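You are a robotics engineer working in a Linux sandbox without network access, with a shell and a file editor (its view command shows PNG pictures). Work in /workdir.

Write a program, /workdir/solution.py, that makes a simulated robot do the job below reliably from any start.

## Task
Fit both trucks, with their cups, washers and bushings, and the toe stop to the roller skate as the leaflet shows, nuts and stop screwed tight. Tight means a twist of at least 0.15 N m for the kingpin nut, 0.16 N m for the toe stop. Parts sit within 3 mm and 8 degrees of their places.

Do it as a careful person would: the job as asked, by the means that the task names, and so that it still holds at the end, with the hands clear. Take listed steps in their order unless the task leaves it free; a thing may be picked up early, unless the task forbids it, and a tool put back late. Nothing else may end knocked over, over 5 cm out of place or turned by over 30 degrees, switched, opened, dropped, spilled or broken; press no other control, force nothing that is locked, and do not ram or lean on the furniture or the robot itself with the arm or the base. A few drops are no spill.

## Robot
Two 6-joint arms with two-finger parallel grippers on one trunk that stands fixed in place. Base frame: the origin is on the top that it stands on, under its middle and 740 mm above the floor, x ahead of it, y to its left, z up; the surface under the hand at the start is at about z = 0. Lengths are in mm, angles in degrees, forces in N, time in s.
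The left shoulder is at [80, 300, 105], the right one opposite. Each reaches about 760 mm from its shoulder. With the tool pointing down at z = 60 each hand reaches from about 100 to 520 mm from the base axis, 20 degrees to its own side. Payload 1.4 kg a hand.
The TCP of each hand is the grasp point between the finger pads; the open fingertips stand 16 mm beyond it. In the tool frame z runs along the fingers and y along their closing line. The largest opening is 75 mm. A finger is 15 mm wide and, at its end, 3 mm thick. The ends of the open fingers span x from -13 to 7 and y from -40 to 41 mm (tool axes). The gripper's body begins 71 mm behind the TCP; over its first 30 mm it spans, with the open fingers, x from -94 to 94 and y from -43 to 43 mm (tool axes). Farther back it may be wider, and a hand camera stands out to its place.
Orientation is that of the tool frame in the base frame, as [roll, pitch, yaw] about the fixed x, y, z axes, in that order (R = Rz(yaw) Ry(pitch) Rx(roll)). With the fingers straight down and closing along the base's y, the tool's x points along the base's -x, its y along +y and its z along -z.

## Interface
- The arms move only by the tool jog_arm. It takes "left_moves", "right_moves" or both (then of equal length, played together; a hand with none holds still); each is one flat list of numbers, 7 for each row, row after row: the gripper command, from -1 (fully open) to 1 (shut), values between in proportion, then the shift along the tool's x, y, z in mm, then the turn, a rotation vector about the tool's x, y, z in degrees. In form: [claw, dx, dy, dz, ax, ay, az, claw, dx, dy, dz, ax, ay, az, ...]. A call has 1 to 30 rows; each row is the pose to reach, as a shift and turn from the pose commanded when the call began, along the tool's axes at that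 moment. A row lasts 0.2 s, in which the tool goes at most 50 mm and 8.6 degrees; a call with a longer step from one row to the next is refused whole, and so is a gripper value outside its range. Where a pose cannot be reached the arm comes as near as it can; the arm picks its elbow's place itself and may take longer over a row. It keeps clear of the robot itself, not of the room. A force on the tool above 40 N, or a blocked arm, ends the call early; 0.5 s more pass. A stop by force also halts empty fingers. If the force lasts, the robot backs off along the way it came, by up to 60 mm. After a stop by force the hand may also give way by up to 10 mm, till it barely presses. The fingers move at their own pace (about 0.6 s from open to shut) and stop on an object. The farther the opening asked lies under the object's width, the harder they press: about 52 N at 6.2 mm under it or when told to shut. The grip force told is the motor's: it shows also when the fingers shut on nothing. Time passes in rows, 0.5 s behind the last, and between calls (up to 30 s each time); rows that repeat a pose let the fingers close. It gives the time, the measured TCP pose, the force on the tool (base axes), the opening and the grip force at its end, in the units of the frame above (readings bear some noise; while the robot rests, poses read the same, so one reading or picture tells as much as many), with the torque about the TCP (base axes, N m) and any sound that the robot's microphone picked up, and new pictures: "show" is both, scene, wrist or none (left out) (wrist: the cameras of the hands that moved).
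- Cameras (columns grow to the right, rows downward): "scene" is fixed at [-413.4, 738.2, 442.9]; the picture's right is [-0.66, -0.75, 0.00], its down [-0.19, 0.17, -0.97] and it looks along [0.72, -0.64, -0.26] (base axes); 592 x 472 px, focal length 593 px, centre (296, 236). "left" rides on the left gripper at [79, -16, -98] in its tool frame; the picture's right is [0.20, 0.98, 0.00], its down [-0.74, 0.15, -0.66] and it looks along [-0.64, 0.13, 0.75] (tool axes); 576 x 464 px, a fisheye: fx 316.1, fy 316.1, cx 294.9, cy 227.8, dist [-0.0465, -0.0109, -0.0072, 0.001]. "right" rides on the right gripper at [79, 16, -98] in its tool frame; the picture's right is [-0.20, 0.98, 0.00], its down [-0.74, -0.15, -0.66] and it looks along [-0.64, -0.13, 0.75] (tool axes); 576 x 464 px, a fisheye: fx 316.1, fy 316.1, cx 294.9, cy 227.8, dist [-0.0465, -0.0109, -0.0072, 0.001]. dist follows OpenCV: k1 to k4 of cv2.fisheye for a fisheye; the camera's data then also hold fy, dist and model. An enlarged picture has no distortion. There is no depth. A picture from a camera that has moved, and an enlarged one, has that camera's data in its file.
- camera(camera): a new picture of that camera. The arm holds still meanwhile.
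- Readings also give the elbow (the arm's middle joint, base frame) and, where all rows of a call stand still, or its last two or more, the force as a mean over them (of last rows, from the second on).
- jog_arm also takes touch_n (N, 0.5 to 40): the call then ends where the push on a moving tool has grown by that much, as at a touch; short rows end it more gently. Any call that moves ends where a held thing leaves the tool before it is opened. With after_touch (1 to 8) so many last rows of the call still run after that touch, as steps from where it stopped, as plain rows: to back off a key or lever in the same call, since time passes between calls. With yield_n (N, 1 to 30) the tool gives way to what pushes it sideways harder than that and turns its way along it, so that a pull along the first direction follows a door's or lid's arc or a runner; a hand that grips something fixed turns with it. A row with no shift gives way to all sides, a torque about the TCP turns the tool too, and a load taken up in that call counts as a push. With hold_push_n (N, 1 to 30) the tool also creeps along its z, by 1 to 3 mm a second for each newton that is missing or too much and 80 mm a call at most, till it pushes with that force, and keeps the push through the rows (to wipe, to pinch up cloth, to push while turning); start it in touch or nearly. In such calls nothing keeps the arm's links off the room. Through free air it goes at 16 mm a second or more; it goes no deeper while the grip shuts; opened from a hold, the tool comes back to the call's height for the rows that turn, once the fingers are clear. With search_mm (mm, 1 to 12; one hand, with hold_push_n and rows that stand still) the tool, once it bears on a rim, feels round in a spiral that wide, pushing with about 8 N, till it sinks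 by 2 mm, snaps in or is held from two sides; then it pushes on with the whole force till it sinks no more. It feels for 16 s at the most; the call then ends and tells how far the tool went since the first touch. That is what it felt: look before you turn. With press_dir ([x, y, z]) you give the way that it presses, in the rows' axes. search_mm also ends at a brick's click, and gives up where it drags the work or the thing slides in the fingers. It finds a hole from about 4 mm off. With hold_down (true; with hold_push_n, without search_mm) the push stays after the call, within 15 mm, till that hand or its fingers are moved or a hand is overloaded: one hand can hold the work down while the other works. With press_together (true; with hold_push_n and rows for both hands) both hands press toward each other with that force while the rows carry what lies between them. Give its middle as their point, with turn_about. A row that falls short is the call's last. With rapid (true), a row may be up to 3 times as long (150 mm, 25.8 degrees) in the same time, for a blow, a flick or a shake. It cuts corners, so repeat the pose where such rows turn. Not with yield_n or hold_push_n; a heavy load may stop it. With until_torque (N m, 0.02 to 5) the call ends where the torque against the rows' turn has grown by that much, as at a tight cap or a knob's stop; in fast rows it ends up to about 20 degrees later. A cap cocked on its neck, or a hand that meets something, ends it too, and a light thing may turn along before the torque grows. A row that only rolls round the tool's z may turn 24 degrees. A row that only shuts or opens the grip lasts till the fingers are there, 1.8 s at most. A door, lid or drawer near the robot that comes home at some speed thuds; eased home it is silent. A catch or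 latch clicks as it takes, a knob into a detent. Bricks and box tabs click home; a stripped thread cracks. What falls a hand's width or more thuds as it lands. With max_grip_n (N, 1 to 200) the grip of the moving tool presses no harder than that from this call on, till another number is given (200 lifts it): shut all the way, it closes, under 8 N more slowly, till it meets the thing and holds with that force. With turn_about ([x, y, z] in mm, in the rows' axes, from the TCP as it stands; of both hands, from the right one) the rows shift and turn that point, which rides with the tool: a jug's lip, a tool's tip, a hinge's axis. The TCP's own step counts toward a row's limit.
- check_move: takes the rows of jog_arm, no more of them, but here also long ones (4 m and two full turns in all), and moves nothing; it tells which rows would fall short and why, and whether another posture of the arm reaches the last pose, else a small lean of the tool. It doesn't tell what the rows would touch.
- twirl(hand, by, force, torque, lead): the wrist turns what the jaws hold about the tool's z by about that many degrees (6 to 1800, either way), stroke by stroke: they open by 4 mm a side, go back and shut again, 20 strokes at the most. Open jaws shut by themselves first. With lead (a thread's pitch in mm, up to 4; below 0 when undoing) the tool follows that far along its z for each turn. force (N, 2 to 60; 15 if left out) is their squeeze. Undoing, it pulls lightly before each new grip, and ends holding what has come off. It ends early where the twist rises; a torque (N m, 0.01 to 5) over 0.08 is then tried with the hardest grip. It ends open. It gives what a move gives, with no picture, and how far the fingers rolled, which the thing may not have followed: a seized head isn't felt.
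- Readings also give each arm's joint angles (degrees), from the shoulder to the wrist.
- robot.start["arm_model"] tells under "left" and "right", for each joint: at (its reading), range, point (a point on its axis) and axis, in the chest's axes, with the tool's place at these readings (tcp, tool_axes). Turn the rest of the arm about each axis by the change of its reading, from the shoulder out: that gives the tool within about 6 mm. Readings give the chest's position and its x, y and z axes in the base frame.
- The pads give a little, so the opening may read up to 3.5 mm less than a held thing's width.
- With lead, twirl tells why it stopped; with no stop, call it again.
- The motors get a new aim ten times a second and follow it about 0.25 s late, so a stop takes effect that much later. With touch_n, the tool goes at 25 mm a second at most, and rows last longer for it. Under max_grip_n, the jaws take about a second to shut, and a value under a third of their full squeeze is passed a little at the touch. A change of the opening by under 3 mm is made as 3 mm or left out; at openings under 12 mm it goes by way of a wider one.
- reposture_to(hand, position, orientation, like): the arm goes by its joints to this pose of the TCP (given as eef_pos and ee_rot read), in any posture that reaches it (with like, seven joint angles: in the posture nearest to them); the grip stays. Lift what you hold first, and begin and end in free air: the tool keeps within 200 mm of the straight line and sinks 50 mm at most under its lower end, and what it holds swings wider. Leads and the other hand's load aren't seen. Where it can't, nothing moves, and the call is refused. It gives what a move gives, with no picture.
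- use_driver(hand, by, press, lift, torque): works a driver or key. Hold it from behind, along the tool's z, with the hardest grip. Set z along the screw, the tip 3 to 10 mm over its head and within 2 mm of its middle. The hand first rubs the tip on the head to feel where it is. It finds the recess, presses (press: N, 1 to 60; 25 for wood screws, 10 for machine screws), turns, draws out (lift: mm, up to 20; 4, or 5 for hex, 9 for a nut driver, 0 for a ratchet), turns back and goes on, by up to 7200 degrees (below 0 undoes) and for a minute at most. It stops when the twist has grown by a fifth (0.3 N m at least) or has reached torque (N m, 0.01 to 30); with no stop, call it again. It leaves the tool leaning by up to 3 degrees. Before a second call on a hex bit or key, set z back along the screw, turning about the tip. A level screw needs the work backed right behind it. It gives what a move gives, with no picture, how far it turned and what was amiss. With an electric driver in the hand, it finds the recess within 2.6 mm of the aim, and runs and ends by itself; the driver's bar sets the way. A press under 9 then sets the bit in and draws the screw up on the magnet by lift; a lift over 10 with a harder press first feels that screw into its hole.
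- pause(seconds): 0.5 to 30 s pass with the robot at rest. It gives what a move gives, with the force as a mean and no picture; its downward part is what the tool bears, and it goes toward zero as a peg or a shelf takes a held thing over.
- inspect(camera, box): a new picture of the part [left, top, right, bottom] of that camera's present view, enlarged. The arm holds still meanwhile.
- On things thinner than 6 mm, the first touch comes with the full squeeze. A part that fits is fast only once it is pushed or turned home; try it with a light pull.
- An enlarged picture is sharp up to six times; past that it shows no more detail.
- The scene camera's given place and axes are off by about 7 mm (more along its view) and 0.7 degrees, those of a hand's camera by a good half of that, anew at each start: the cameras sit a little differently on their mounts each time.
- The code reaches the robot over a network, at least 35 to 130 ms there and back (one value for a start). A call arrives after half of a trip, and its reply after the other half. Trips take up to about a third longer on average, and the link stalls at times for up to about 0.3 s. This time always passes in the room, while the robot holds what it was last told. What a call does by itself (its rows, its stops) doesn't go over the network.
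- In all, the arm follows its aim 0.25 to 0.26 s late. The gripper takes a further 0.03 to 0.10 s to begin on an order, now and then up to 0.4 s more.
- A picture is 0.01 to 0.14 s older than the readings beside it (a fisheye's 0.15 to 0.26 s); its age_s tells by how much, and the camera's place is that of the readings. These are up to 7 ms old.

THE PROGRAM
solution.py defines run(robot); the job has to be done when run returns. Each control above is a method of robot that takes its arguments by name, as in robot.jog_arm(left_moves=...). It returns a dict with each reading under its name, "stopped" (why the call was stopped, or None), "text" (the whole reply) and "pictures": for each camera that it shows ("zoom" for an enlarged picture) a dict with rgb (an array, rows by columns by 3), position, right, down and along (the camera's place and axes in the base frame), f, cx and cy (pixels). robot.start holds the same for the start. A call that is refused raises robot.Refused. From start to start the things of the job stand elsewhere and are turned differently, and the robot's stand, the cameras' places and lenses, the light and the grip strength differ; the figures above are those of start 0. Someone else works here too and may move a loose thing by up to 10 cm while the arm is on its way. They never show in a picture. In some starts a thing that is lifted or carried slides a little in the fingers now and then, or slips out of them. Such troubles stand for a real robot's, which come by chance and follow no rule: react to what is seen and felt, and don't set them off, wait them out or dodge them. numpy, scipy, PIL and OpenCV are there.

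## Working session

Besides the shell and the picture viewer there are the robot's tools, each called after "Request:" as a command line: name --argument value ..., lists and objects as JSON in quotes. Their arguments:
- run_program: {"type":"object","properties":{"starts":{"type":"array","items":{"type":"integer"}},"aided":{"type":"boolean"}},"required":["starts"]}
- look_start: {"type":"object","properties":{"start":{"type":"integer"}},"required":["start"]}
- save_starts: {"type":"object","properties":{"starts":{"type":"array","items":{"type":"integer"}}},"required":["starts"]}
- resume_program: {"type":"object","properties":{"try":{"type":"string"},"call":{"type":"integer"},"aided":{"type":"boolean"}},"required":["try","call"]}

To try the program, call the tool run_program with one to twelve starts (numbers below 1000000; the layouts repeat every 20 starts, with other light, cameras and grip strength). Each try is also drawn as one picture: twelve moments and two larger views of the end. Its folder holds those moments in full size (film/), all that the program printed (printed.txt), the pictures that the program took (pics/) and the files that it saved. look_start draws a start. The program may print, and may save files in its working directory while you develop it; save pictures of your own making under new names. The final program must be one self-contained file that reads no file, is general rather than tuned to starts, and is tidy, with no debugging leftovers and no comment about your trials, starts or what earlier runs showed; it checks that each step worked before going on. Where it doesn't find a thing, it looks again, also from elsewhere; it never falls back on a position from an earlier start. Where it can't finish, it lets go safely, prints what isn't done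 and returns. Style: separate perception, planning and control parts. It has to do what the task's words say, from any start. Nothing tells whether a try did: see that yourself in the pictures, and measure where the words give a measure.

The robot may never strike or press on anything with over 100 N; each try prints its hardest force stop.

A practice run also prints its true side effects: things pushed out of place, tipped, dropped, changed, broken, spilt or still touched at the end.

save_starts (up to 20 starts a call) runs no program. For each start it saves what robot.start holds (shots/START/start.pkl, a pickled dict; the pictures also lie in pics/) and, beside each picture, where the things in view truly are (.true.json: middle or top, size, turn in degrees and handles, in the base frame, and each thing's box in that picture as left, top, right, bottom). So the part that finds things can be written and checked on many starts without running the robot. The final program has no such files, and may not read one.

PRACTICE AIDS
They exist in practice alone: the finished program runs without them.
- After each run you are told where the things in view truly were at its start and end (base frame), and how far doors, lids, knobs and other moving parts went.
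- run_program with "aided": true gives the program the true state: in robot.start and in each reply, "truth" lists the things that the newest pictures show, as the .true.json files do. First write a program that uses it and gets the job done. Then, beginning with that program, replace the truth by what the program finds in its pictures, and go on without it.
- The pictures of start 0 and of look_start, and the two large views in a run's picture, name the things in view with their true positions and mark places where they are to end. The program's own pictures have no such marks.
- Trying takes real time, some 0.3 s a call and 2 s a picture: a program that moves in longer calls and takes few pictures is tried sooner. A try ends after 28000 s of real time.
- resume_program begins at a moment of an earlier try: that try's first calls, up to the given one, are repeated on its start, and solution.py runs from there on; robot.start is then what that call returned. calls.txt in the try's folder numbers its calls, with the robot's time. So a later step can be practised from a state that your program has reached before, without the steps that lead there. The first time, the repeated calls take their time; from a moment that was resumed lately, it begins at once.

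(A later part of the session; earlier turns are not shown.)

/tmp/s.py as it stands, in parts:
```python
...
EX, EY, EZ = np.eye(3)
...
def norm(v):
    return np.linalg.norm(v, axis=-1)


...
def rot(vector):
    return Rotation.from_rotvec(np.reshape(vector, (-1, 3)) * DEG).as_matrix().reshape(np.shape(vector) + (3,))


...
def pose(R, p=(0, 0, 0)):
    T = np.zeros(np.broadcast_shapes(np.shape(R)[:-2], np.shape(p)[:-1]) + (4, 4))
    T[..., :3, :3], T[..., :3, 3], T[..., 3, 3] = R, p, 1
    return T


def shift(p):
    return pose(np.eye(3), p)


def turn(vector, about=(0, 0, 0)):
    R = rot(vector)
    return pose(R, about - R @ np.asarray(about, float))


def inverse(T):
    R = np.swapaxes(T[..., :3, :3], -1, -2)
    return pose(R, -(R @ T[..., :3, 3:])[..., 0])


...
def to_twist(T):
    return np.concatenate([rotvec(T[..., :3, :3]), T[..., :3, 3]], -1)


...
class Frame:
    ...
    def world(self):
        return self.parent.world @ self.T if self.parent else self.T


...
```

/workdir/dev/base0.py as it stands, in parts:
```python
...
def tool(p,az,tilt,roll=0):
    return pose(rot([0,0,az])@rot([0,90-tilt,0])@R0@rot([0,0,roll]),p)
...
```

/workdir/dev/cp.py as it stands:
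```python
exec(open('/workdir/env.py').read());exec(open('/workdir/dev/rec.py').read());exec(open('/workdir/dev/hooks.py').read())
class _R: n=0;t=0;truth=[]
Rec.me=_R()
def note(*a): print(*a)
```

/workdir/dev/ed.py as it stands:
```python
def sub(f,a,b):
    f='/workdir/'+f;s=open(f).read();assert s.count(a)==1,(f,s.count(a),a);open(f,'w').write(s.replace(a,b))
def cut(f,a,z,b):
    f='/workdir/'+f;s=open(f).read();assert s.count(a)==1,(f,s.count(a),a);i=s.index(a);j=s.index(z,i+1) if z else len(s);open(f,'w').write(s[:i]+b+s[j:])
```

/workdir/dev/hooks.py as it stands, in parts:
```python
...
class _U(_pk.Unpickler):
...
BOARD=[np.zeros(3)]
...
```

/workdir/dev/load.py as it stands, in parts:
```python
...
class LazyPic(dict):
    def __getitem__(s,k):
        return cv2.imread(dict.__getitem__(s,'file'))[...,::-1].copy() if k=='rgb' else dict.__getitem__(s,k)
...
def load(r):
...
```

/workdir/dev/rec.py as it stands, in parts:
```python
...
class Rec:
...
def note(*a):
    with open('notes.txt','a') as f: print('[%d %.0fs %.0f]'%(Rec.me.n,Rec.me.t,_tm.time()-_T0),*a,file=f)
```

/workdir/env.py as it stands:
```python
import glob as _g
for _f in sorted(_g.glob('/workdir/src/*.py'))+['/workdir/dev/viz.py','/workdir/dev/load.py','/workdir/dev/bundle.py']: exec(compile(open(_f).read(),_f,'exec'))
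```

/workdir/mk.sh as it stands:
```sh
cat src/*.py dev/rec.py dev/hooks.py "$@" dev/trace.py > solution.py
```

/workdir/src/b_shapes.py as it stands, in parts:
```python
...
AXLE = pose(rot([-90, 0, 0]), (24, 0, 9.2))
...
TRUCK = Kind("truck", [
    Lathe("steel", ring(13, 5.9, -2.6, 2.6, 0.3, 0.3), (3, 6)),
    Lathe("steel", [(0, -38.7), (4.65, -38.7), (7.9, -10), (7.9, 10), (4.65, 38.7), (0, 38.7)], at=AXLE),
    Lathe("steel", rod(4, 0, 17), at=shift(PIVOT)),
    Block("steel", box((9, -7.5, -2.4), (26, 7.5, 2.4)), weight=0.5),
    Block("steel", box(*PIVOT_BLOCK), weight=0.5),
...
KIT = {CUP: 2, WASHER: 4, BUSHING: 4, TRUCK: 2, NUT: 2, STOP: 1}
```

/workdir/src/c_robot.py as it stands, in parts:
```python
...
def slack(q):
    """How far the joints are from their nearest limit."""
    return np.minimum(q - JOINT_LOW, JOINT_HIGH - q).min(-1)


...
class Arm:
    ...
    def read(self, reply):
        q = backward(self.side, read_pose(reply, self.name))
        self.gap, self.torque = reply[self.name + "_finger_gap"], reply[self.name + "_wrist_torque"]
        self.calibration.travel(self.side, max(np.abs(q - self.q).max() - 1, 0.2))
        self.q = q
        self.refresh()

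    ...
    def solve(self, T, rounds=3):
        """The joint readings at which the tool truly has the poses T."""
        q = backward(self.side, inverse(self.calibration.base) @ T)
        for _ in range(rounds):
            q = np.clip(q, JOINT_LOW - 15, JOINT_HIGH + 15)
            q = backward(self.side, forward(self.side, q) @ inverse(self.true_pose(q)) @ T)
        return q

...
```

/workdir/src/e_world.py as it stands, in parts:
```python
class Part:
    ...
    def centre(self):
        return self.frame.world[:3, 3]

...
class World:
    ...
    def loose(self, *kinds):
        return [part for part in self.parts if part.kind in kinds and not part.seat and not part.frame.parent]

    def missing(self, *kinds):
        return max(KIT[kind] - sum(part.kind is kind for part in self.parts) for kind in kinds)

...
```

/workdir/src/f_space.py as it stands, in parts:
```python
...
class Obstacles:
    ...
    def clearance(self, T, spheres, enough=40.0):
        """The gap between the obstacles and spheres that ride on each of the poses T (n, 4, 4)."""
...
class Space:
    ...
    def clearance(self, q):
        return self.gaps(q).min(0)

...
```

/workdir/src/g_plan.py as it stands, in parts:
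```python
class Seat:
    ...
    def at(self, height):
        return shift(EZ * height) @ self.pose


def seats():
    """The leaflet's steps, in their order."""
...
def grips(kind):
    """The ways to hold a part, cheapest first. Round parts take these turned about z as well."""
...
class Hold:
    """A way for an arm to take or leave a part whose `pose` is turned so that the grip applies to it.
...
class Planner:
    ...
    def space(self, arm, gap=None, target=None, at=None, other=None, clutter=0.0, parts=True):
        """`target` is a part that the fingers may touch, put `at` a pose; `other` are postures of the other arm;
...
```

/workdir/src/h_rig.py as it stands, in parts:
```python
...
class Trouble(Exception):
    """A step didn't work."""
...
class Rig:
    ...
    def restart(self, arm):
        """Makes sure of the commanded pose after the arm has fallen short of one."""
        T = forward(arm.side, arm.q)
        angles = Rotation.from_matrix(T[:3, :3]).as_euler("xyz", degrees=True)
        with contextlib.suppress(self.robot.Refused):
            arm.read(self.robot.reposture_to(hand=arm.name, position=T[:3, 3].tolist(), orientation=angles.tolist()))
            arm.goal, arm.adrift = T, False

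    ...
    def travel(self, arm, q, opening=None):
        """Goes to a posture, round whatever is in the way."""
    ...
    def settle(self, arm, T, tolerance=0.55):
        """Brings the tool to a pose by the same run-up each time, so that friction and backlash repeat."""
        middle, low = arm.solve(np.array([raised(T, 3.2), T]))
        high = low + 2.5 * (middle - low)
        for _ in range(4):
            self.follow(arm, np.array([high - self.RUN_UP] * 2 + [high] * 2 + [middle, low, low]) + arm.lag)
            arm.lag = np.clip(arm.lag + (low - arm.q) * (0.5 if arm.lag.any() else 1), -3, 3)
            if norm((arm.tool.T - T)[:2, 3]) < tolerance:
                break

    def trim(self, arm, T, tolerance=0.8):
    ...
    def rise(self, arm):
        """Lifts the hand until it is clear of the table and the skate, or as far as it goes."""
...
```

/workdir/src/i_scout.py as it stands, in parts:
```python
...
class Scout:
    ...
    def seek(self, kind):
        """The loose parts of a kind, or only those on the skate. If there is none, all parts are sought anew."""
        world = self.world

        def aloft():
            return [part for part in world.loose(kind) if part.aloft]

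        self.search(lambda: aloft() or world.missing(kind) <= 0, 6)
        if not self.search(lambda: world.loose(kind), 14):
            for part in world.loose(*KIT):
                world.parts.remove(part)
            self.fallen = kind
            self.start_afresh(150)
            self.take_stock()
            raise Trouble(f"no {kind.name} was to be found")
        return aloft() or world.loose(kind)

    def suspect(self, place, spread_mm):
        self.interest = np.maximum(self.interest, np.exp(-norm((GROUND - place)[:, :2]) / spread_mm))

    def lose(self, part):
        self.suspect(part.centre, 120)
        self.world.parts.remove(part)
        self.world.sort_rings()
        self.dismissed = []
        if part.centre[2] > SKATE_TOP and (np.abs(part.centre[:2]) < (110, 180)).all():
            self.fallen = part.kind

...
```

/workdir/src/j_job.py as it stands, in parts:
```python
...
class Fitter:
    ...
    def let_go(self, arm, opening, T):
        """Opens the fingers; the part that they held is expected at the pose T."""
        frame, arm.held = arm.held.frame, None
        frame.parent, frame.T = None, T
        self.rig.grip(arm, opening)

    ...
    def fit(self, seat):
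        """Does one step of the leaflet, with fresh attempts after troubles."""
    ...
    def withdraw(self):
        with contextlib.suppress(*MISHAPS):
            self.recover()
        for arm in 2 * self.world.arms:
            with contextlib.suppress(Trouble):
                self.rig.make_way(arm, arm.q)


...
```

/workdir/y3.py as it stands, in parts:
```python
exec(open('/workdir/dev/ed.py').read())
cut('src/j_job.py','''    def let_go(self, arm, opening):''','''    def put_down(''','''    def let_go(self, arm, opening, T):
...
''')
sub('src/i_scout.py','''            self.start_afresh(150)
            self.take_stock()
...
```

View /workdir/runs/034_start345/film.png

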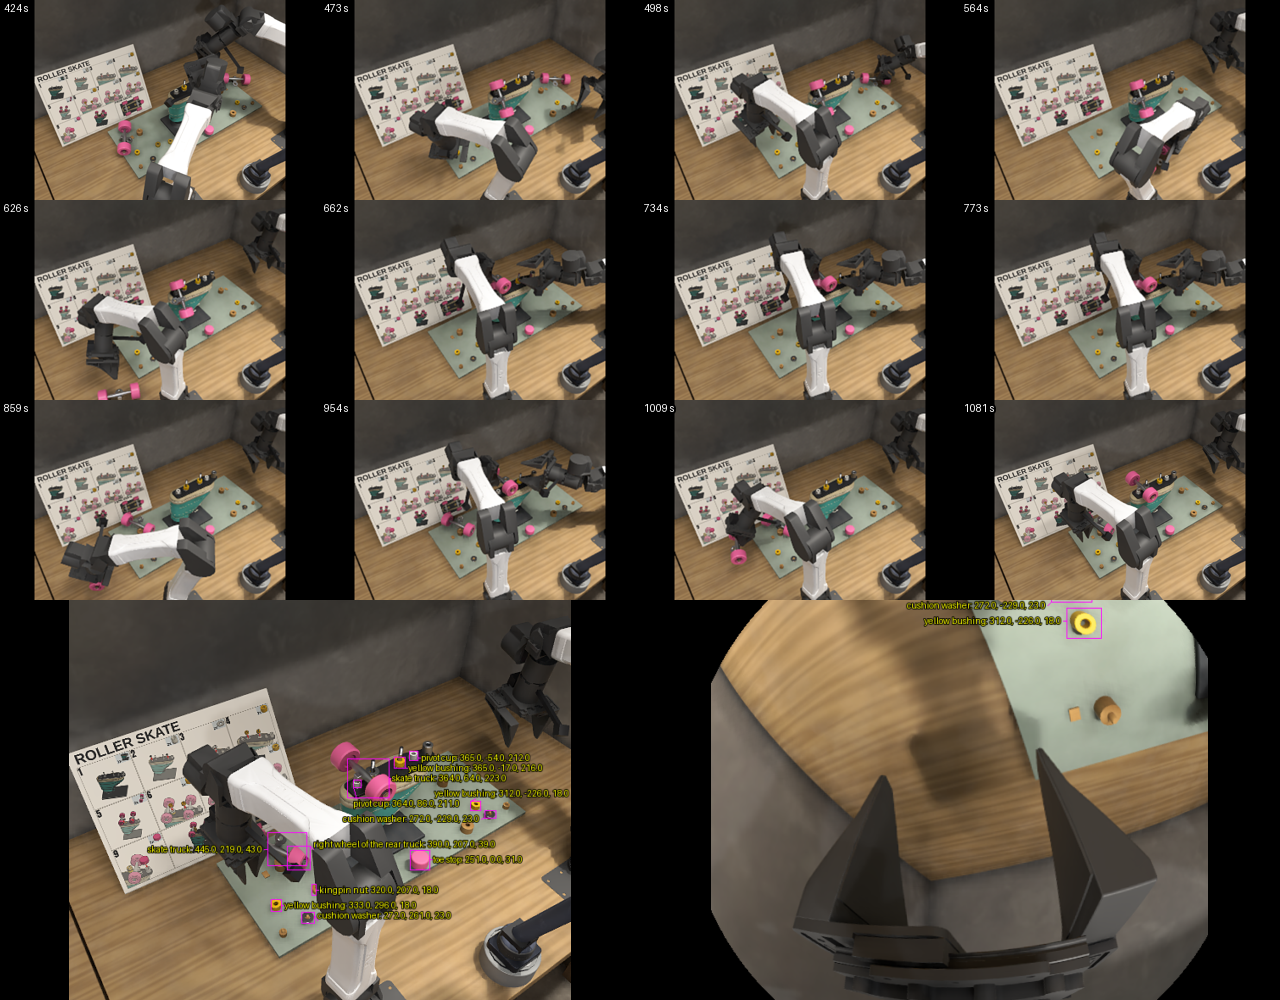

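```bash
cd /workdir && cat src/e_x_spot.py src/e_world.py
```

```text
class Spotter:
    """Finds what may be loose parts, other than the known ones, in a wide picture."""

    def __init__(self, world, picture, skate_too):
        self.picture, solids, uv = picture, solids_of(world.scene()), picture.grid(2)
        solids += solids_of([(SURROUNDINGS, world.bench), *[link for arm in world.arms for link in arm.links()]])
        self.depth, which = render(picture, picture.camera, solids, uv)
        paints = np.array([solid.paint for solid, _, _ in solids] + ["any"])[which]
        inside = picture.shows(picture.rays(uv), 1)
        camera = picture.camera.world
        height = camera[2, 3] + np.minimum(self.depth, 600) * (picture.rays(uv) @ camera[2, :3])
        self.skate = np.isin(paints, ("black", "sole")) & (height > SKATE_TOP - 6) & skate_too
        ground = (np.isin(which, (0, 1, 2)) | self.skate) & inside & (self.depth < 600)
        ground = cv2.erode(np.uint8(ground), np.ones((3, 3))) > 0
        owners = np.array([frame for _, frame, _ in solids] + [None])[which]
        ground &= cv2.dilate(np.uint8(np.isin(paints, ("yellow", "pink", "steel"))), np.ones((7, 7))) == 0
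        colours = picture.colours(picture.rgb[::2, ::2])
        yellow, pink = (likeness(paint, *colours) > 0.5 for paint in ("yellow", "pink"))
        steep = norm(np.stack(np.gradient(np.log(picture.rgb.mean(-1) + 15)), -1))
        steep = cv2.dilate(steep, np.ones((2, 2)))[::2, ::2] > 0.055
        table, raised_ground = (cv2.erode(np.uint8(np.isin(which, k)), np.ones((5, 5))) > 0 for k in ((0,), (1,)))
        raised_ground |= cv2.erode(np.uint8(paints == "black"), np.ones((7, 7))) > 0
        plain = (raised_ground & steep) | (table & (likeness("wood", *colours) < 0.5))
        plain &= cv2.dilate(np.uint8(yellow | pink), np.ones((7, 7))) == 0
        self.masks = {"yellow": yellow & ground, "pink": pink & ground, "steel": plain & ground}
        self.gone = []
        for part in world.loose(BUSHING, NUT, STOP, TRUCK):
            painted = (owners == part.frame) & (paints != "steel") & inside & (self.depth < 450)
            if painted.sum() > 60 and (yellow | pink)[painted].mean() < (0.6 if part.kind is TRUCK else 0.2):
                self.gone.append(part)
        self.wheel_signs = np.float32(np.where(pink, np.where(ground, 1, 0.5), -1) * inside
                                      * ~np.isin(paints, ("finger", "teal", "sole", "pink")))

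    def spots(self, paint):
        """The places and areas (square mm) of patches of a paint, largest first."""
        mask = cv2.morphologyEx(np.uint8(self.masks[paint]), cv2.MORPH_CLOSE, np.ones((3, 3)))
        _, labels, _, middles = cv2.connectedComponentsWithStats(mask)
        areas = np.bincount(labels.ravel(), np.minimum(2 * self.depth / self.picture.focal[0], 5).ravel() ** 2)
        aloft = np.bincount(labels.ravel(), self.skate.ravel() - 0.3) > 0
        levels = np.where(aloft, SKATE_TOP, 8) + (25 if paint == "pink" else 8)
        return [(self.picture.on_level(2 * middles[i], levels[i]), areas[i])
                for i in np.argsort(-areas) if i > 0 and areas[i] > 50]

    def axle(self, place):
        """The best pose for a truck's axle with a wheel near a place, and the share of the wheels that is pink."""
        rims = np.concatenate([np.c_[heading(np.arange(0, 360, 30))[:, :2] * 25, np.full(12, along)]
                               for along in (-67, -43, 43, 67)])[:, [0, 2, 1]]
        rng, count = np.random.default_rng(0), 1500
        yaw = rng.uniform(0, 360, count)
        guesses = np.c_[np.zeros(count), yaw, place + heading(yaw + 90) * rng.uniform(0, 60, (count, 1))]
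        for scatter in (2.5, 1.5, 1, 0.6, 0.3):
            guesses = guesses + scatter * rng.standard_normal((count, 5)) * (1, 3, 3, 3, 1.5)
            guesses[:, 0], guesses[:, 4] = guesses[:, 0].clip(-7, 7), guesses[:, 4].clip(27, 42)
            T = pose(rot(guesses[:, 1:2] * EZ) @ rot(guesses[:, :1] * EX), guesses[:, 2:])
            uv = np.float32(self.picture.project(place_beads(T, rims)) / 2)
            shares = cv2.remap(self.wheel_signs, uv[..., 0], uv[..., 1], cv2.INTER_LINEAR).mean(1)
            guesses = np.repeat(guesses[np.argsort(-shares)[:count // 30]], 30, 0)
        return T[shares.argmax()], shares.max()


def resting_poses(kind, picture, place):
    """The ways in which a round part may lie where the picture shows this place."""
    axes = [EZ, *heading(np.arange(0, 180, 15)), *unit(heading(np.arange(0, 360, 30)) + EZ)]
    if kind is WASHER:
        axes = axes[:1]
    elif not kind.two_sided:
        axes += [-axis for axis in axes[:13]]
    levels = (SKATE_TOP,) if place[2] > SKATE_TOP - 20 else (0, MAT_TOP, STAND_TOP)
    poses = [pose(rot_onto(EZ, axis), picture.on_level(picture.project(place), level + kind.drop(axis)))
             for axis in axes for level in levels]
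    return [T for T in poses if supported(kind, T, 12)] or poses


def nearest_twin(kind, T, wanted):
    """Of the poses in which a part looks as it does at T, the nearest to a wanted one."""
    if kind is TRUCK:
        return T
    axis = T[:3, 2] * (np.sign(T[:3, 2] @ wanted[:3, 2] + 1e-9) if kind.two_sided else 1)
    return pose(rot_onto(wanted[:3, 2], axis) @ wanted[:3, :3], T[:3, 3])


def supported(kind, T, leeway):
    """Whether a round part lies on a floor, or a truck's ring over it, give or take `leeway` sideways."""
    levels = floor_level(T[:3, 3] + leeway * heading(np.arange(0, 360, 45)))
    if kind is TRUCK:
        return T[2, 3] - 13 * norm(T[:2, 2]) > levels.min() - 4
    return np.abs(levels - T[2, 3] + kind.drop(T[:3, 2])).min() < 5.5


def rested(kind, T):
    """The pose of a round part without the slight tilt or depth in the floor that a fit may have left."""
    if kind is TRUCK:
        return T
    if abs(T[2, 2]) > 0.985:
        T = pose(rot_onto(T[:3, 2], np.sign(T[2, 2]) * EZ) @ T[:3, :3], T[:3, 3])
    sunk = floor_level(T[:3, 3]) + kind.drop(T[:3, 2]) - T[2, 3]
    return shift(EZ * sunk * (0 < sunk < 5)) @ T


def best_match(scene, picture, guesses, sweep_mm, doubt):
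    """Of some guessed parts, the one that a close-up bears out best, fitted, and the share of its edges seen."""
    scale, scene = picture.scale(guesses[0].centre), visible_scene(scene, picture)

    def with_part(part):
        return scene + [(part.kind.shape, part.frame)]

    merits = [Outline(picture, with_part(part), [part.frame], 8).sweep(sweep_mm * scale)[1] for part in guesses]
    upright = [i for i, part in enumerate(guesses) if part.axis[2] == 1]
    behind, results = render(picture, picture.camera, solids_of(scene), picture.grid(12))[0], []
    for part in (guesses[i] for i in {*np.argsort(merits)[-6:], *upright}):
        part.doubt(*doubt)
        fit = Fit([picture], with_part(part), [part.frame], None, sweep_mm * scale, (int(2.5 * scale + 4), 8, 4), 12, 6)
        merit = (fit.outlines[0].hits - 0.25) @ fit.outlines[0].weight
        likely = supported(part.kind, part.frame.T, 3)
        own = render(picture, picture.camera, solids_of(with_part(part)[-1:]), picture.grid(12))[0]
        shown = ramp(6 * len(fit.outlines[0].uv) / scale / part.kind.radius, 1.5, 4.5)
        shown *= ramp((own < behind + 8).sum() / (np.isfinite(own).sum() + 0.1), 0.2, 0.45)
        if part.kind is CUP and from_pegs(part.centre) < 12:
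            merit, shown = -np.inf, 0
        results.append((merit * (1 if likely else 0.6), part, shown * fit.support(part.frame)))
    return max(results, key=lambda result: result[0])[1:]


def visible_scene(scene, picture):
    """The scene without the solids that the picture doesn't show."""
    solids = solids_of(scene)
    shown = np.unique(render(picture, picture.camera, solids, picture.grid(12))[1])
    return [([solids[i][0]], solids[i][1]) for i in shown if i >= 0]


def identify_round(scene, picture, place, kinds):
    guesses = [Part(kind, T) for kind in kinds for T in resting_poses(kind, picture, place)]
    return best_match(scene, picture, guesses, 15, (6, 6, 8, 1.5))


def identify_truck(scene, picture, axle):
    """Fits the wheels first, then tries the hanger on either side at all angles about the axle."""
    wheels, scale = Frame(axle @ shift(-AXLE[:3, 3]), (4, 0.01, 5, 6, 6, 6)), picture.scale(axle[:3, 3])
    Fit([picture], scene + [(TRUCK.shape[1:2] + TRUCK.shape[-2:], wheels)], [wheels], None, 0,
        (int(9 * scale), int(4 * scale), 5), 24, 6)
    level = wheels.T @ turn(EY * np.arctan2(wheels.T[2, 0], wheels.T[2, 2]) / DEG, AXLE[:3, 3])
    poses = [level @ turn(EZ * yaw, AXLE[:3, 3]) @ turn(-EY * roll, AXLE[:3, 3])
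             for yaw in (0, 180) for roll in range(-82, 160, 9)]
    guesses = [Part(TRUCK, T) for T in [T for T in poses if supported(TRUCK, T, 12)] or poses]
    return best_match(scene, picture, guesses, 1.5, (4, 2, 3, 3))


def facets(scene, picture, part):
    """How far (mm) a ring's rims swell and shrink twelve times round, as those of a nut do."""
    outline = Outline(picture, scene, [part.frame], 2)
    local, scale = apply(inverse(part.frame.world), outline.points), picture.scale(part.centre)
    offsets, merits = outline.search(int(0.8 * scale) + 1, 1)
    gain = (outline.gain @ part.frame.world[:3, :2] * unit(local[:, :2])).sum(1)
    angle, waves = np.arctan2(local[:, 1], local[:, 0]), []
    for outer, upper in itertools.product((False, True), repeat=2):
        rows = ((norm(local[:, :2]) > 8) == outer) & (local[:, 2] * (2 * upper - 1) > 4.5) & (merits[:, 0] > 0.2)
        if rows.sum() > 30:
            smooth = np.hstack([f(np.outer(angle[rows], range(5))) for f in (np.cos, np.sin)]) * gain[rows, None]
            rest = offsets[rows, 0] - smooth @ np.linalg.lstsq(smooth, offsets[rows, 0], rcond=1e-3)[0]
            waves.append((np.clip(rest / gain[rows], -0.25, 0.25) * np.exp(12j * angle[rows]),
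                          gain[rows] ** 2 * (0.4 + 0.6 * outer)))
    if not waves:
        return 0.0
    wave, weight = (np.concatenate(each) for each in zip(*waves))
    return 2 * abs(wave @ weight) / weight.sum()


def nut_odds(scene, picture, ring):
    """The log odds that a close-up shows a nut, which is flatter, more angular and paler than a bushing."""
    scale, fitted = picture.scale(ring.centre), []
    for kind in (BUSHING, NUT):
        part = Part(kind, ring.frame.T)
        part.doubt(4, 4, 8, 4)
        fit = Fit([picture], scene + [(kind.shape, part.frame)], [part.frame], None, 0, (int(scale + 4), 4), 12, 3)
        fitted.append((fit.support(part.frame), part))
    part = max(fitted, key=lambda each: each[0])[1]
    scene = scene + [(part.kind.shape, part.frame)]
    solids, uv = solids_of(scene), picture.project(part.centre) + np.mgrid[-14:14:50j, -14:14:50j].T * scale
    own = cv2.erode(np.uint8(render(picture, picture.camera, solids, uv)[1] == len(solids) - 1), np.ones((3, 3)))
    if not own.any():
        return 0.0
    rgb = picture.sample(uv)[own > 0]
    pallor = min(np.percentile(rgb[:, 2] / (rgb[:, 1] + 0.1), 20) * np.exp(picture.cast[1]), 0.32)
    odds = 60 * facets(scene, picture, part) + 29 * (fitted[1][0] - fitted[0][0]) + 38 * pallor - 0.023 * rgb.mean() - 8
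    return np.clip(odds, -8, 8)


class Part:
    """A part that has been seen. `seat` is set once it is on the skate."""

    def __init__(self, kind, T):
        self.kind, self.frame, self.seat = kind, Frame(T), None
        self.nut_odds = 0.0

    @property
    def centre(self):
        return self.frame.world[:3, 3]

    @property
    def axis(self):
        return self.frame.world[:3, 2]

    @property
    def aloft(self):
        return self.centre[2] > SKATE_TOP - 20

    def covers(self, place):
        spheres = self.kind.beads
        return (norm(place_beads(self.frame.world, spheres) - place) < spheres[:, 3] + 3).any()

    def attach(self, parent):
        self.frame.parent, self.frame.T = parent, inverse(parent.world) @ self.frame.world

    def doubt(self, tilt, spin, sideways, height):
        """Lets fits move the part by about so much, reckoned about and along the vertical."""
        R = block_diag(*[self.frame.world[:3, :3]] * 2)
        self.frame.expect(self.frame.T, R.T @ np.diag(np.square([tilt, tilt, spin, sideways, sideways, height])) @ R)


class World:
    """All that is known of the arms and the parts."""

    def __init__(self, start):
        self.calibration = Calibration()
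        self.arms = [Arm(name, start, self.calibration) for name in SIDES]
        self.bench, self.skate, self.parts = Frame(ORIGIN), Frame(ORIGIN), []

    def other(self, arm):
        return self.arms[arm is self.arms[0]]

    def loose(self, *kinds):
        return [part for part in self.parts if part.kind in kinds and not part.seat and not part.frame.parent]

    def missing(self, *kinds):
        return max(KIT[kind] - sum(part.kind is kind for part in self.parts) for kind in kinds)

    def sort_rings(self):
        """Tells nuts from bushings by their looks, and by how many of each there are."""
        rings = sorted(self.loose(NUT, BUSHING), key=lambda part: -part.nut_odds)
        nuts, bushings = (self.missing(kind) + len(self.loose(kind)) for kind in (NUT, BUSHING))
        for i, part in enumerate(rings):
            surplus = i < min(nuts, len(rings) - bushings) or not bushings
            part.kind = NUT if surplus or part.nut_odds > 2.5 * (i >= nuts) else BUSHING

    def scene(self, without=None):
        return [(BENCH_SHAPE, self.bench), (SKATE_SHAPE, self.skate), *self.arms[0].scene(), *self.arms[1].scene(),
                *[(part.kind.shape, part.frame) for part in self.parts if part is not without]]

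    def find_mount(self, arm, pictures, nominal):
        """Finds where the camera sits on the hand, from the fingers' outlines."""
        arm.camera.prior, arm.camera.cov = nominal, np.diag(np.square([0.25, 0.25, 0.25, 3.5, 3.5, 3.5]))
        scale = pictures[0].focal[0] / arm.lens.focal[0]
        return Fit(pictures, arm.scene(), [arm.camera], list(arm.fingers.values()), 25 * scale,
                   (int(12 * scale), 8, 4), 24, 3)

    def ground_colours(self, picture, points, scene):
        """The colours at a grid of points, and which of the points the picture shows."""
        C = picture.camera.world
        sight = points - C[:3, 3]
        seen = picture.shows(sight @ C[:3, :3]) & (norm(sight) < 520)
        seen[seen] = cast_rays(solids_of(scene), C[:3, 3], unit(sight[seen]))[0] > norm(sight[seen]) - 1
        return picture.colours(picture.sample(picture.project(points))), seen

    def view_quality(self, arm, cameras, points):
        """How well the arm's camera would see each point from each of these poses, from 0 to 1."""
        hand = render(arm.lens, arm.camera, solids_of(arm.scene()), arm.lens.grid(8))[1]
        clear = cv2.erode(np.uint8(hand < 0), np.ones((5, 5)))
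        solids, rows = solids_of([(BENCH_SHAPE[3:4] + SKATE_SHAPE[2:4], self.bench)]), []
        for C in cameras:
            sight = points - C[:3, 3]
            u, v = np.clip(arm.lens.pixels(sight @ C[:3, :3]) / 8, 0, np.array(clear.shape[::-1]) - 1).astype(int).T
            seen = arm.lens.shows(sight @ C[:3, :3], 20) & (clear[v, u] > 0)
            seen[seen] = cast_rays(solids, C[:3, 3], unit(sight[seen]))[0] > norm(sight[seen])
            rows.append(seen * ramp(norm(sight), 600, 280) * ramp(unit(sight)[:, 2], -0.2, -0.75))
        return np.array(rows)

    def find_board(self, pictures):
        """Places the robot roughly, from where the mat meets the table; gives the length of edge that shows."""
        self.calibration.origin, cell, band = ORIGIN, 5, 30
        grid = np.stack(np.meshgrid(np.arange(-100, 800, cell), np.arange(-800, 800, cell), MAT_TOP), -1)[:, :, 0]
        evidence = np.zeros(grid.shape[:2])
        for arm, picture in pictures.items():
            arm.refresh()
            colours, seen = self.ground_colours(picture, grid, arm.scene())
            wood = likeness("wood", *colours)
            evidence += seen * (0.5 * (1 - wood + likeness("mat", *colours)) - wood)

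        def total(grown):
            size = 2 * ((MAT_HALF + grown) // cell).astype(int) + 1
            return cv2.boxFilter(evidence, -1, size.tolist(), normalize=False, borderType=cv2.BORDER_CONSTANT)

        contrast = 2 * total(0) - total(-band) - total(band)
        best = np.unravel_index((contrast + 0.3 * total(0)).argmax(), contrast.shape)
        self.calibration.origin = shift(grid[best] * (-1, -1, 0))
        for arm in self.arms:
            arm.refresh()
        return contrast[best] * cell ** 2 / (2 * band)

    def find_cast(self, arm, picture):
        """Corrects the camera's colour cast from the mat."""
        grid = np.stack(np.meshgrid(*[np.arange(20 - half, half - 15, 8) for half in MAT_HALF], MAT_TOP), -1)[:, :, 0]
        (rg, gb, _), seen = self.ground_colours(picture, grid, self.scene())
        if seen.sum() > 150:
            arm.cast += np.median([rg[seen], gb[seen]], axis=1) - MAT_COLOUR

    def find_hand(self, arm, picture):
        """Corrects the calibration from the board and the skate, if the picture confirms them."""
        doubt = np.sqrt(np.diag(arm.tool.cov))
        reach = int(np.clip(2.5 * picture.focal[0] * (norm(doubt[:3]) * DEG + norm(doubt[3:]) / 250), 10, 50))
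        fit = Fit([picture], self.scene(), [arm.tool], [self.bench, self.skate], 0, (reach, 8, 4), 32, 4)
        confirmed = fit.outlines[0].hits.sum() > 25 and fit.outlines[0].hits.mean() > 0.35
        if confirmed:
            arm.learn(fit)
        for each in self.arms:
            each.refresh()
        return confirmed

    def find_part(self, part, pictures, sweep_mm):
        """Fits a loose part that is about where it is believed to be; gives the share of its edges seen."""
        scale = pictures[0].scale(part.centre)
        fit = Fit(pictures, self.scene(), [part.frame], None, sweep_mm * scale, (int(2.5 * scale + 4), 8, 4), 24, 5)
        return fit.support(part.frame)

    def find_skate(self, arm, picture, scale):
        """Fits a hand to the skate, if need be with what is on it and from far off; tells whether that worked."""
        known = self.calibration.cov
        fitted = [part.frame for part in self.parts if part.seat and not part.seat.threaded]
        for extras, sweep, reaches in (([], 6, (2,)), (fitted, 6, (2,)), (fitted, 25, (4, 2))):
            if sweep > 6:
                self.calibration.doubt(arm.side)
            arm.refresh()
            fit = Fit([picture], self.scene(), [arm.tool], [self.skate, *extras], sweep * scale,
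                      (*[int(reach * scale) for reach in reaches], 8, 4), 24, 7)
            if fit.support(self.skate) > 0.36 or (extras and fit.support() > 0.28):
                return True
        self.calibration.cov = known
        arm.refresh()
        return False

    def find_at_skate(self, part, pictures, sweep_mm, guesses):
        """Fits the hands to the skate, then a part from the best of some guesses.

        Gives the share of its edges that each arm's picture confirms.
        """
        placed = [arm for arm, picture in pictures.items() if self.find_skate(arm, picture, picture.scale(part.centre))]
        arms = [arm for arm in pictures if arm in placed or (placed and arm.held is part)]
        scene, views, matches = self.scene(), [pictures[arm] for arm in arms], []
        if not views:
            return {}
        for guess in guesses:
            part.frame.expect(guess, part.frame.cov)
            for view in views:
                scale = view.scale(part.centre)
                Fit([view], scene, [part.frame], None, sweep_mm * scale, (int(2 * scale),), 24, 7)
            support = Fit(views, scene, [part.frame], None, 0, (12, 4), 24, 7).support(part.frame)
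            matches.append((support, guess, part.frame.T))
            if support > 0.5:
                break
        _, part.frame.prior, part.frame.T = max(matches, key=lambda match: match[0])
        fit = Fit(views, scene, [part.frame] + [arm.tool for arm in arms], [self.skate, part.frame], 0, (8, 4), 24, 6)
        for arm in arms:
            arm.learn(fit)
        return {arm: fit.support(part.frame, view) for view, arm in enumerate(arms)}
```

```bash
cd /workdir && grep -H "left the tool" runs/02[67]*/printed.txt | cut -c1-130; echo; grep -h -A2 "left the tool" runs/0{1,2,3}*/notes.txt | grep "LOSE\|letgo" | cut -c1-90 | sort -u | grep letgo; ls runs/0{1,2,3}*/notes.txt | wc -l
```

```text
runs/026_start200/printed.txt:Fitting the front truck: the right arm was stopped: stopped in row 3 (right hand): the held thing le
runs/026_start208/printed.txt:Fitting the rear truck: the left arm was stopped: stopped in row 5 (left hand): the held thing left 
runs/026_start214/printed.txt:Fitting the rear truck: the right arm was stopped: stopped in row 4 (right hand): the held thing lef
runs/026_start215/printed.txt:Fitting the rear truck: the left arm was stopped: stopped in row 21 (left hand): the held thing left
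runs/026_start215/printed.txt:Fitting the front upper washer: the left arm was stopped: stopped in row 8 (left hand): the held thi
runs/026_start215/printed.txt:Fitting the rear nut: the left arm was stopped: stopped in row 5 (left hand): the held thing left th
runs/026_start218/printed.txt:Fitting the toe stop: the right arm was stopped: stopped in row 3 (right hand): the held thing left 
runs/026_start218/printed.txt:Fitting the toe stop: the right arm was stopped: stopped in row 3 (right hand): the held thing left 
runs/026_start219/printed.txt:Fitting the rear nut: the left arm was stopped: stopped in row 6 (left hand): the held thing left th
runs/026_start222/printed.txt:Fitting the rear truck: the left arm was stopped: stopped in row 5 (left hand): the held thing left 
runs/027_start305/printed.txt:Fitting the rear cup: the left arm was stopped: stopped in row 3 (left hand): the held thing left th
runs/027_start305/printed.txt:Fitting the rear nut: the left arm was stopped: stopped in row 5 (left hand): the held thing left th
runs/027_start305/printed.txt:Fitting the front nut: the front nut couldn't be turned: stopped in row 2 (right hand): the held thi
runs/027_start312/printed.txt:Fitting the front nut: the left arm was stopped: stopped in row 3 (left hand): the held thing left t
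runs/027_start312/printed.txt:Fitting the front nut: the front nut couldn't be turned: stopped in row 2 (right hand): the held thi
runs/027_start312/printed.txt:Fitting the toe stop: the toe stop couldn't be turned: stopped in row 16 (right hand): the held thin
runs/027_start335/printed.txt:Fitting the rear cup: the left arm was stopped: stopped in row 4 (left hand): the held thing left th
runs/027_start338/printed.txt:Fitting the rear cup: the left arm was stopped: stopped in row 3 (left hand): the held thing left th
runs/027_start338/printed.txt:Fitting the front cup: the right arm was stopped: stopped in row 5 (right hand): the held thing left

[1054 1710s 3368]  letgo nut(-147.6,19.4,270.7) t27 F (-2,-1,-2) 0.0
[131 191s 421]  letgo was(-32.9,210.4,181.9) t6 F (0,1,-1) 0.0
[195 268s 523]  letgo cup(39.3,-135.7,296.9) t8 F (1,-0,1) 0.0
[212 335s 679]  letgo bus(59.7,-82.6,281.1) t12 F (1,0,1) 0.0
[234 354s 761]  letgo was(12.1,-18.6,268.1) t2 F (1,-0,2) 0.0
[283 447s 686]  letgo tru(36.5,128.8,236.3) t8 F (0,-0,-1) 0.0
[290 511s 999]  letgo tru(99.2,-218.8,205.8) t15 F (-2,-1,-2) 0.0
[317 490s 755]  letgo tru(20.8,-314.9,88.1) t19 F (0,-1,-0) 0.0
[349 535s 913]  letgo tru(51.5,-286.5,92.5) t19 F (-2,2,-2) 0.0
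[36 38s 98]  letgo cup(-25.5,61.7,243.3) t3 F (-1,1,-0) 0.0
[366 512s 1056]  letgo bus(148.9,-161.9,243.0) t10 F (1,1,-0) 0.0
[385 635s 1174]  letgo tru(129.9,-173.3,301.7) t20 F (0,-0,2) 0.0
[41 50s 139]  letgo cup(-68.7,61.9,237.7) t7 F (1,-0,0) 0.0
[468 718s 1199]  letgo bus(118.6,-204.6,97.2) t1 F (-1,0,1) 0.0
[490 778s 1484]  letgo nut(38.7,153.1,269.6) t13 F (1,-0,1) 0.0
[502 622s 1150]  letgo cup(-86.7,412.8,83.1) t1 F (0,1,-2) 0.0
[506 799s 1517]  letgo nut(75.5,131.8,322.3) t12 F (0,1,-1) 0.0
[53 61s 107]  letgo cup(-118.4,-19.1,80.5) t0 F (0,-1,-1) 0.0
[581 904s 1508]  letgo was(-28.1,182.9,98.5) t2 F (1,-0,3) 0.0
[648 1091s 2465]  letgo nut(-106.6,-109.6,36.4) t0 F (1,-1,-1) 0.0
[778 1172s 2042]  letgo was(1.0,-31.9,266.5) t0 F (-1,1,-2) 0.0
[90 148s 391]  letgo cup(-10.1,-183.3,164.2) t7 F (-2,0,-2) 0.0
101
```

```bash
cd /workdir && python3 - <<'E'
exec(open('/workdir/dev/cp.py').read())
L=load('/workdir/runs/034_start345')
for e in L[:70]:
    r=e['r']
    if isinstance(r,dict):
        T=[t for t in r.get('truth',[]) if 'truck' in t['name'] and t['centre'][2]>150]
        if T: print(e['n'],e['name'],[(t['name'][:12],t['centre'],t.get('tilt'),t.get('yaw')) for t in T],[dict.__getitem__(p,'file') for p in r['pictures'].values()])
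E
```

```text
0 start [('skate truck', [363.0, 70.0, 260.0], 2, 89.0), ('right wheel ', [309.0, 82.0, 272.0], None, None)] []
271 reposture_to [('skate truck', [361.0, 71.0, 256.0], 3, 89.0), ('right wheel ', [307.0, 83.0, 268.0], None, None)] []
272 jog_arm [('skate truck', [336.0, 107.0, 203.0], 122, -127.0), ('left wheel o', [373.0, 90.0, 243.0], None, None)] []
273 reposture_to [('skate truck', [336.0, 107.0, 203.0], 122, -127.0), ('left wheel o', [373.0, 90.0, 243.0], None, None)] []
274 jog_arm [('skate truck', [336.0, 107.0, 203.0], 122, -127.0), ('left wheel o', [373.0, 90.0, 243.0], None, None)] []
275 jog_arm [('skate truck', [336.0, 107.0, 203.0], 121, -127.0), ('right wheel ', [296.0, 96.0, 164.0], None, None)] []
276 camera [('skate truck', [336.0, 107.0, 203.0], 121, -127.0), ('right wheel ', [296.0, 96.0, 164.0], None, None)] ['/workdir/runs/034_start345/pics/328_left.png']
277 inspect [('skate truck', [336.0, 107.0, 203.0], 121, -127.0), ('right wheel ', [296.0, 96.0, 164.0], None, None)] ['/workdir/runs/034_start345/pics/329_zoom.png']
278 inspect [('skate truck', [336.0, 107.0, 203.0], 121, -127.0), ('right wheel ', [296.0, 96.0, 164.0], None, None)] ['/workdir/runs/034_start345/pics/330_zoom.png']
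279 inspect [('skate truck', [336.0, 107.0, 203.0], 121, -127.0), ('right wheel ', [296.0, 96.0, 164.0], None, None)] ['/workdir/runs/034_start345/pics/331_zoom.png']
280 jog_arm [('skate truck', [336.0, 107.0, 203.0], 121, -127.0)] []
281 camera [('skate truck', [336.0, 107.0, 203.0], 121, -127.0)] ['/workdir/runs/034_start345/pics/333_left.png']
282 jog_arm [('skate truck', [336.0, 107.0, 203.0], 121, -127.0), ('left wheel o', [373.0, 90.0, 243.0], None, None)] []
283 camera [('skate truck', [336.0, 107.0, 203.0], 121, -127.0), ('left wheel o', [373.0, 90.0, 243.0], None, None), ('right wheel ', [296.0, 96.0, 164.0], None, None)] ['/workdir/runs/034_start345/pics/335_right.png']
284 jog_arm [('skate truck', [336.0, 107.0, 203.0], 121, -127.0), ('right wheel ', [296.0, 96.0, 164.0], None, None), ('left wheel o', [373.0, 90.0, 243.0], None, None)] []
285 camera [('skate truck', [336.0, 107.0, 203.0], 121, -127.0), ('right wheel ', [296.0, 96.0, 164.0], None, None), ('left wheel o', [373.0, 90.0, 243.0], None, None)] ['/workdir/runs/034_start345/pics/337_right.png']
286 inspect [('skate truck', [336.0, 107.0, 203.0], 121, -127.0), ('right wheel ', [296.0, 96.0, 164.0], None, None), ('left wheel o', [373.0, 90.0, 243.0], None, None)] ['/workdir/runs/034_start345/pics/338_zoom.png']
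287 inspect [('skate truck', [336.0, 107.0, 203.0], 121, -127.0), ('right wheel ', [296.0, 96.0, 164.0], None, None), ('left wheel o', [373.0, 90.0, 243.0], None, None)] ['/workdir/runs/034_start345/pics/339_zoom.png']
288 jog_arm [('skate truck', [336.0, 107.0, 203.0], 121, -127.0), ('right wheel ', [296.0, 96.0, 164.0], None, None), ('left wheel o', [373.0, 90.0, 243.0], None, None)] []
289 camera [('skate truck', [336.0, 107.0, 203.0], 121, -127.0), ('right wheel ', [296.0, 96.0, 164.0], None, None)] ['/workdir/runs/034_start345/pics/342_right.png']
290 jog_arm [('skate truck', [336.0, 107.0, 203.0], 121, -127.0), ('right wheel ', [296.0, 96.0, 164.0], None, None)] []
291 camera [('skate truck', [336.0, 107.0, 203.0], 121, -127.0), ('right wheel ', [296.0, 96.0, 164.0], None, None)] ['/workdir/runs/034_start345/pics/344_left.png']
292 jog_arm [('skate truck', [336.0, 107.0, 203.0], 121, -127.0), ('right wheel ', [296.0, 96.0, 164.0], None, None)] []
293 jog_arm [('skate truck', [336.0, 107.0, 203.0], 121, -127.0), ('right wheel ', [296.0, 96.0, 164.0], None, None)] []
294 jog_arm [('skate truck', [336.0, 107.0, 203.0], 121, -127.0)] []
295 camera [('skate truck', [336.0, 107.0, 203.0], 121, -127.0), ('right wheel ', [296.0, 96.0, 164.0], None, None), ('left wheel o', [373.0, 90.0, 243.0], None, None)] ['/workdir/runs/034_start345/pics/348_right.png']
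296 inspect [('skate truck', [336.0, 107.0, 203.0], 121, -127.0), ('right wheel ', [296.0, 96.0, 164.0], None, None)] ['/workdir/runs/034_start345/pics/349_zoom.png']
297 jog_arm [('skate truck', [336.0, 107.0, 203.0], 121, -127.0), ('right wheel ', [296.0, 96.0, 164.0], None, None)] []
298 jog_arm [('skate truck', [336.0, 107.0, 203.0], 121, -127.0), ('right wheel ', [296.0, 96.0, 164.0], None, None)] []
299 jog_arm [('skate truck', [336.0, 107.0, 203.0], 121, -127.0), ('right wheel ', [296.0, 96.0, 164.0], None, None)] []
300 inspect [('skate truck', [336.0, 107.0, 203.0], 121, -127.0), ('right wheel ', [296.0, 96.0, 164.0], None, None), ('left wheel o', [373.0, 90.0, 243.0], None, None)] ['/workdir/runs/034_start345/pics/354_zoom.png']
301 jog_arm [('skate truck', [336.0, 107.0, 203.0], 121, -127.0), ('right wheel ', [296.0, 96.0, 164.0], None, None), ('left wheel o', [373.0, 90.0, 243.0], None, None)] []
302 jog_arm [('skate truck', [336.0, 107.0, 203.0], 121, -127.0), ('right wheel ', [296.0, 96.0, 164.0], None, None), ('left wheel o', [373.0, 90.0, 243.0], None, None)] []
303 jog_arm [('skate truck', [336.0, 107.0, 203.0], 121, -127.0), ('right wheel ', [296.0, 96.0, 164.0], None, None), ('left wheel o', [373.0, 90.0, 243.0], None, None)] []
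304 jog_arm [('skate truck', [335.0, 107.0, 203.0], 121, -128.0), ('right wheel ', [296.0, 96.0, 163.0], None, None), ('left wheel o', [372.0, 90.0, 243.0], None, None)] []
305 jog_arm [('skate truck', [335.0, 107.0, 203.0], 120, -128.0), ('right wheel ', [297.0, 96.0, 163.0], None, None), ('left wheel o', [371.0, 90.0, 243.0], None, None)] []
306 jog_arm [('skate truck', [335.0, 107.0, 203.0], 120, -128.0), ('right wheel ', [297.0, 96.0, 163.0], None, None), ('left wheel o', [371.0, 90.0, 243.0], None, None)] []
307 jog_arm [('skate truck', [335.0, 107.0, 203.0], 120, -128.0), ('right wheel ', [297.0, 96.0, 163.0], None, None)] []
308 camera [('skate truck', [335.0, 107.0, 203.0], 120, -128.0), ('right wheel ', [297.0, 96.0, 163.0], None, None)] ['/workdir/runs/034_start345/pics/362_right.png']
309 jog_arm [('skate truck', [335.0, 107.0, 203.0], 120, -128.0), ('right wheel ', [297.0, 96.0, 163.0], None, None)] []
310 jog_arm [('skate truck', [335.0, 107.0, 203.0], 120, -128.0), ('right wheel ', [297.0, 96.0, 163.0], None, None)] []
311 jog_arm [('skate truck', [335.0, 107.0, 203.0], 120, -128.0), ('right wheel ', [297.0, 96.0, 163.0], None, None)] []
312 jog_arm [('skate truck', [335.0, 107.0, 203.0], 120, -128.0), ('right wheel ', [297.0, 96.0, 163.0], None, None)] []
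313 jog_arm [('skate truck', [335.0, 107.0, 203.0], 120, -128.0), ('right wheel ', [297.0, 96.0, 163.0], None, None)] []
314 jog_arm [('skate truck', [335.0, 107.0, 203.0], 120, -128.0), ('right wheel ', [297.0, 96.0, 163.0], None, None)] []
315 camera [('skate truck', [335.0, 107.0, 203.0], 120, -128.0), ('right wheel ', [297.0, 96.0, 163.0], None, None)] ['/workdir/runs/034_start345/pics/369_right.png']
316 inspect [('skate truck', [335.0, 107.0, 203.0], 120, -128.0), ('right wheel ', [297.0, 96.0, 163.0], None, None)] ['/workdir/runs/034_start345/pics/370_zoom.png']
317 jog_arm [('skate truck', [335.0, 107.0, 203.0], 120, -128.0), ('right wheel ', [297.0, 96.0, 163.0], None, None), ('left wheel o', [371.0, 90.0, 243.0], None, None)] []
318 camera [('skate truck', [335.0, 107.0, 203.0], 120, -128.0)] ['/workdir/runs/034_start345/pics/373_right.png']
319 jog_arm [('skate truck', [335.0, 107.0, 203.0], 120, -128.0), ('right wheel ', [297.0, 96.0, 163.0], None, None)] []
320 camera [('skate truck', [335.0, 107.0, 203.0], 120, -128.0), ('right wheel ', [297.0, 96.0, 163.0], None, None), ('left wheel o', [371.0, 90.0, 243.0], None, None)] ['/workdir/runs/034_start345/pics/375_right.png']
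321 jog_arm [('skate truck', [335.0, 107.0, 203.0], 120, -128.0), ('left wheel o', [371.0, 90.0, 243.0], None, None), ('right wheel ', [297.0, 96.0, 163.0], None, None)] []
322 camera [('skate truck', [335.0, 107.0, 203.0], 120, -128.0), ('left wheel o', [371.0, 90.0, 243.0], None, None), ('right wheel ', [297.0, 96.0, 163.0], None, None)] ['/workdir/runs/034_start345/pics/377_left.png']
323 jog_arm [('skate truck', [335.0, 107.0, 203.0], 120, -128.0), ('left wheel o', [371.0, 90.0, 243.0], None, None), ('right wheel ', [297.0, 96.0, 163.0], None, None)] []
324 camera [('skate truck', [335.0, 107.0, 203.0], 120, -128.0), ('left wheel o', [371.0, 90.0, 243.0], None, None), ('right wheel ', [297.0, 96.0, 163.0], None, None)] ['/workdir/runs/034_start345/pics/379_right.png']
325 jog_arm [('skate truck', [335.0, 107.0, 203.0], 120, -128.0), ('right wheel ', [297.0, 96.0, 163.0], None, None), ('left wheel o', [371.0, 90.0, 243.0], None, None)] []
326 camera [('skate truck', [335.0, 107.0, 203.0], 120, -128.0), ('right wheel ', [297.0, 96.0, 163.0], None, None), ('left wheel o', [371.0, 90.0, 243.0], None, None)] ['/workdir/runs/034_start345/pics/381_left.png']
327 inspect [('skate truck', [335.0, 107.0, 203.0], 120, -128.0), ('right wheel ', [297.0, 96.0, 163.0], None, None), ('left wheel o', [371.0, 90.0, 243.0], None, None)] ['/workdir/runs/034_start345/pics/382_zoom.png']
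328 inspect [('skate truck', [335.0, 107.0, 203.0], 120, -128.0), ('right wheel ', [297.0, 96.0, 163.0], None, None), ('left wheel o', [371.0, 90.0, 243.0], None, None)] ['/workdir/runs/034_start345/pics/383_zoom.png']
329 jog_arm [('skate truck', [335.0, 107.0, 203.0], 120, -128.0), ('right wheel ', [297.0, 96.0, 163.0], None, None), ('left wheel o', [371.0, 90.0, 243.0], None, None)] []
330 camera [('skate truck', [335.0, 107.0, 203.0], 120, -128.0), ('right wheel ', [297.0, 96.0, 163.0], None, None), ('left wheel o', [371.0, 90.0, 243.0], None, None)] ['/workdir/runs/034_start345/pics/385_left.png']
331 jog_arm [('skate truck', [335.0, 107.0, 203.0], 120, -128.0), ('right wheel ', [297.0, 96.0, 163.0], None, None), ('left wheel o', [371.0, 90.0, 243.0], None, None)] []
332 jog_arm [('skate truck', [335.0, 107.0, 203.0], 120, -128.0), ('right wheel ', [297.0, 96.0, 163.0], None, None), ('left wheel o', [371.0, 90.0, 243.0], None, None)] []
333 jog_arm [('skate truck', [335.0, 107.0, 203.0], 120, -128.0), ('right wheel ', [297.0, 96.0, 163.0], None, None)] []
334 jog_arm [('skate truck', [335.0, 107.0, 203.0], 120, -128.0), ('right wheel ', [297.0, 96.0, 163.0], None, None)] []
335 camera [('skate truck', [335.0, 107.0, 203.0], 120, -128.0), ('right wheel ', [297.0, 96.0, 163.0], None, None)] ['/workdir/runs/034_start345/pics/391_left.png']
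336 inspect [('skate truck', [335.0, 107.0, 203.0], 120, -128.0), ('right wheel ', [297.0, 96.0, 163.0], None, None)] ['/workdir/runs/034_start345/pics/392_zoom.png']
337 jog_arm [('skate truck', [335.0, 107.0, 203.0], 120, -128.0), ('right wheel ', [297.0, 96.0, 163.0], None, None)] []
338 jog_arm [('skate truck', [335.0, 107.0, 203.0], 120, -128.0), ('right wheel ', [297.0, 96.0, 163.0], None, None)] []
339 jog_arm [('skate truck', [335.0, 107.0, 203.0], 120, -128.0), ('right wheel ', [297.0, 96.0, 163.0], None, None)] []
```

```bash
cd /workdir && python3 - <<'E'
exec(open('/workdir/dev/ed.py').read())
sub('src/h_rig.py',"""            if norm((arm.tool.T - T)[:2, 3]) < tolerance:
                break
""","""            short = norm((arm.tool.T - T)[:2, 3])
            if short > 14:
                raise Trouble(f"something is in the way of the {arm.name} hand")
            if short < tolerance:
                break
""")
sub('src/i_scout.py',"""    def lose(self, part):
        self.suspect(part.centre, 120)
""","""    def lose(self, part):
        if self.world.missing(*KIT) <= 0:
            self.interest *= 0.1
        self.suspect(part.centre, 120)
""")
sub('src/i_scout.py',"world.missing(kind) <= 0, 6)","world.missing(kind) <= 0, 14 if kind is TRUCK else 6)")
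E
cat > z2.py <<'E'

def run(robot):
    Rec.me.n,f=_U(open('/workdir/runs/031_start345/cp_0270.pkl','rb')).load()
    BOARD[0]=np.array([368,18,0.])
    for a in f.world.arms:
        a.read(robot.start); f.rig.restart(a)
    a=f.world.arms[0]; a.opening=0; seat=seats()[6]
    p=max(f.world.loose(TRUCK),key=lambda p:p.centre[1])
    g=[g for g in grips(TRUCK) if g.width==23 and g.lean==40]
    g=min(g,key=lambda g:norm(to_twist(inverse(seat.at(35)@g.pose)@a.tool.T)))
    p.frame.parent,p.frame.T,a.held=a.tool,inverse(g.pose),p
    f.hold=Hold(0,a,seat.pose,g,37,85)
    sp=f.planner.space(a,37); best=None
    rng=np.random.default_rng(0)
    for k in range(3000):
        T=pose(rot(rng.uniform(-40,70)*EZ),(rng.uniform(-20,60),rng.uniform(270,300),rng.uniform(60,130)))@turn(-EY*rng.uniform(105,130))@shift(-AXLE[:3,3])
        q=a.solve(T@g.pose)
        if slack(q)>5 and (best is None or T[2,3]<best[0][2,3]) and sp.clearance(q[None])[0]>8: best=T,q
    note('drop at',best)
    f.rig.travel(a,best[1]); f.let_go(a,75,p.frame.world); f.scout.lose(p); f.rig.rise(a)
    f.fit(seat)
    f.withdraw()
E
sh mk.sh z2.py
```

```text
(no output)
```

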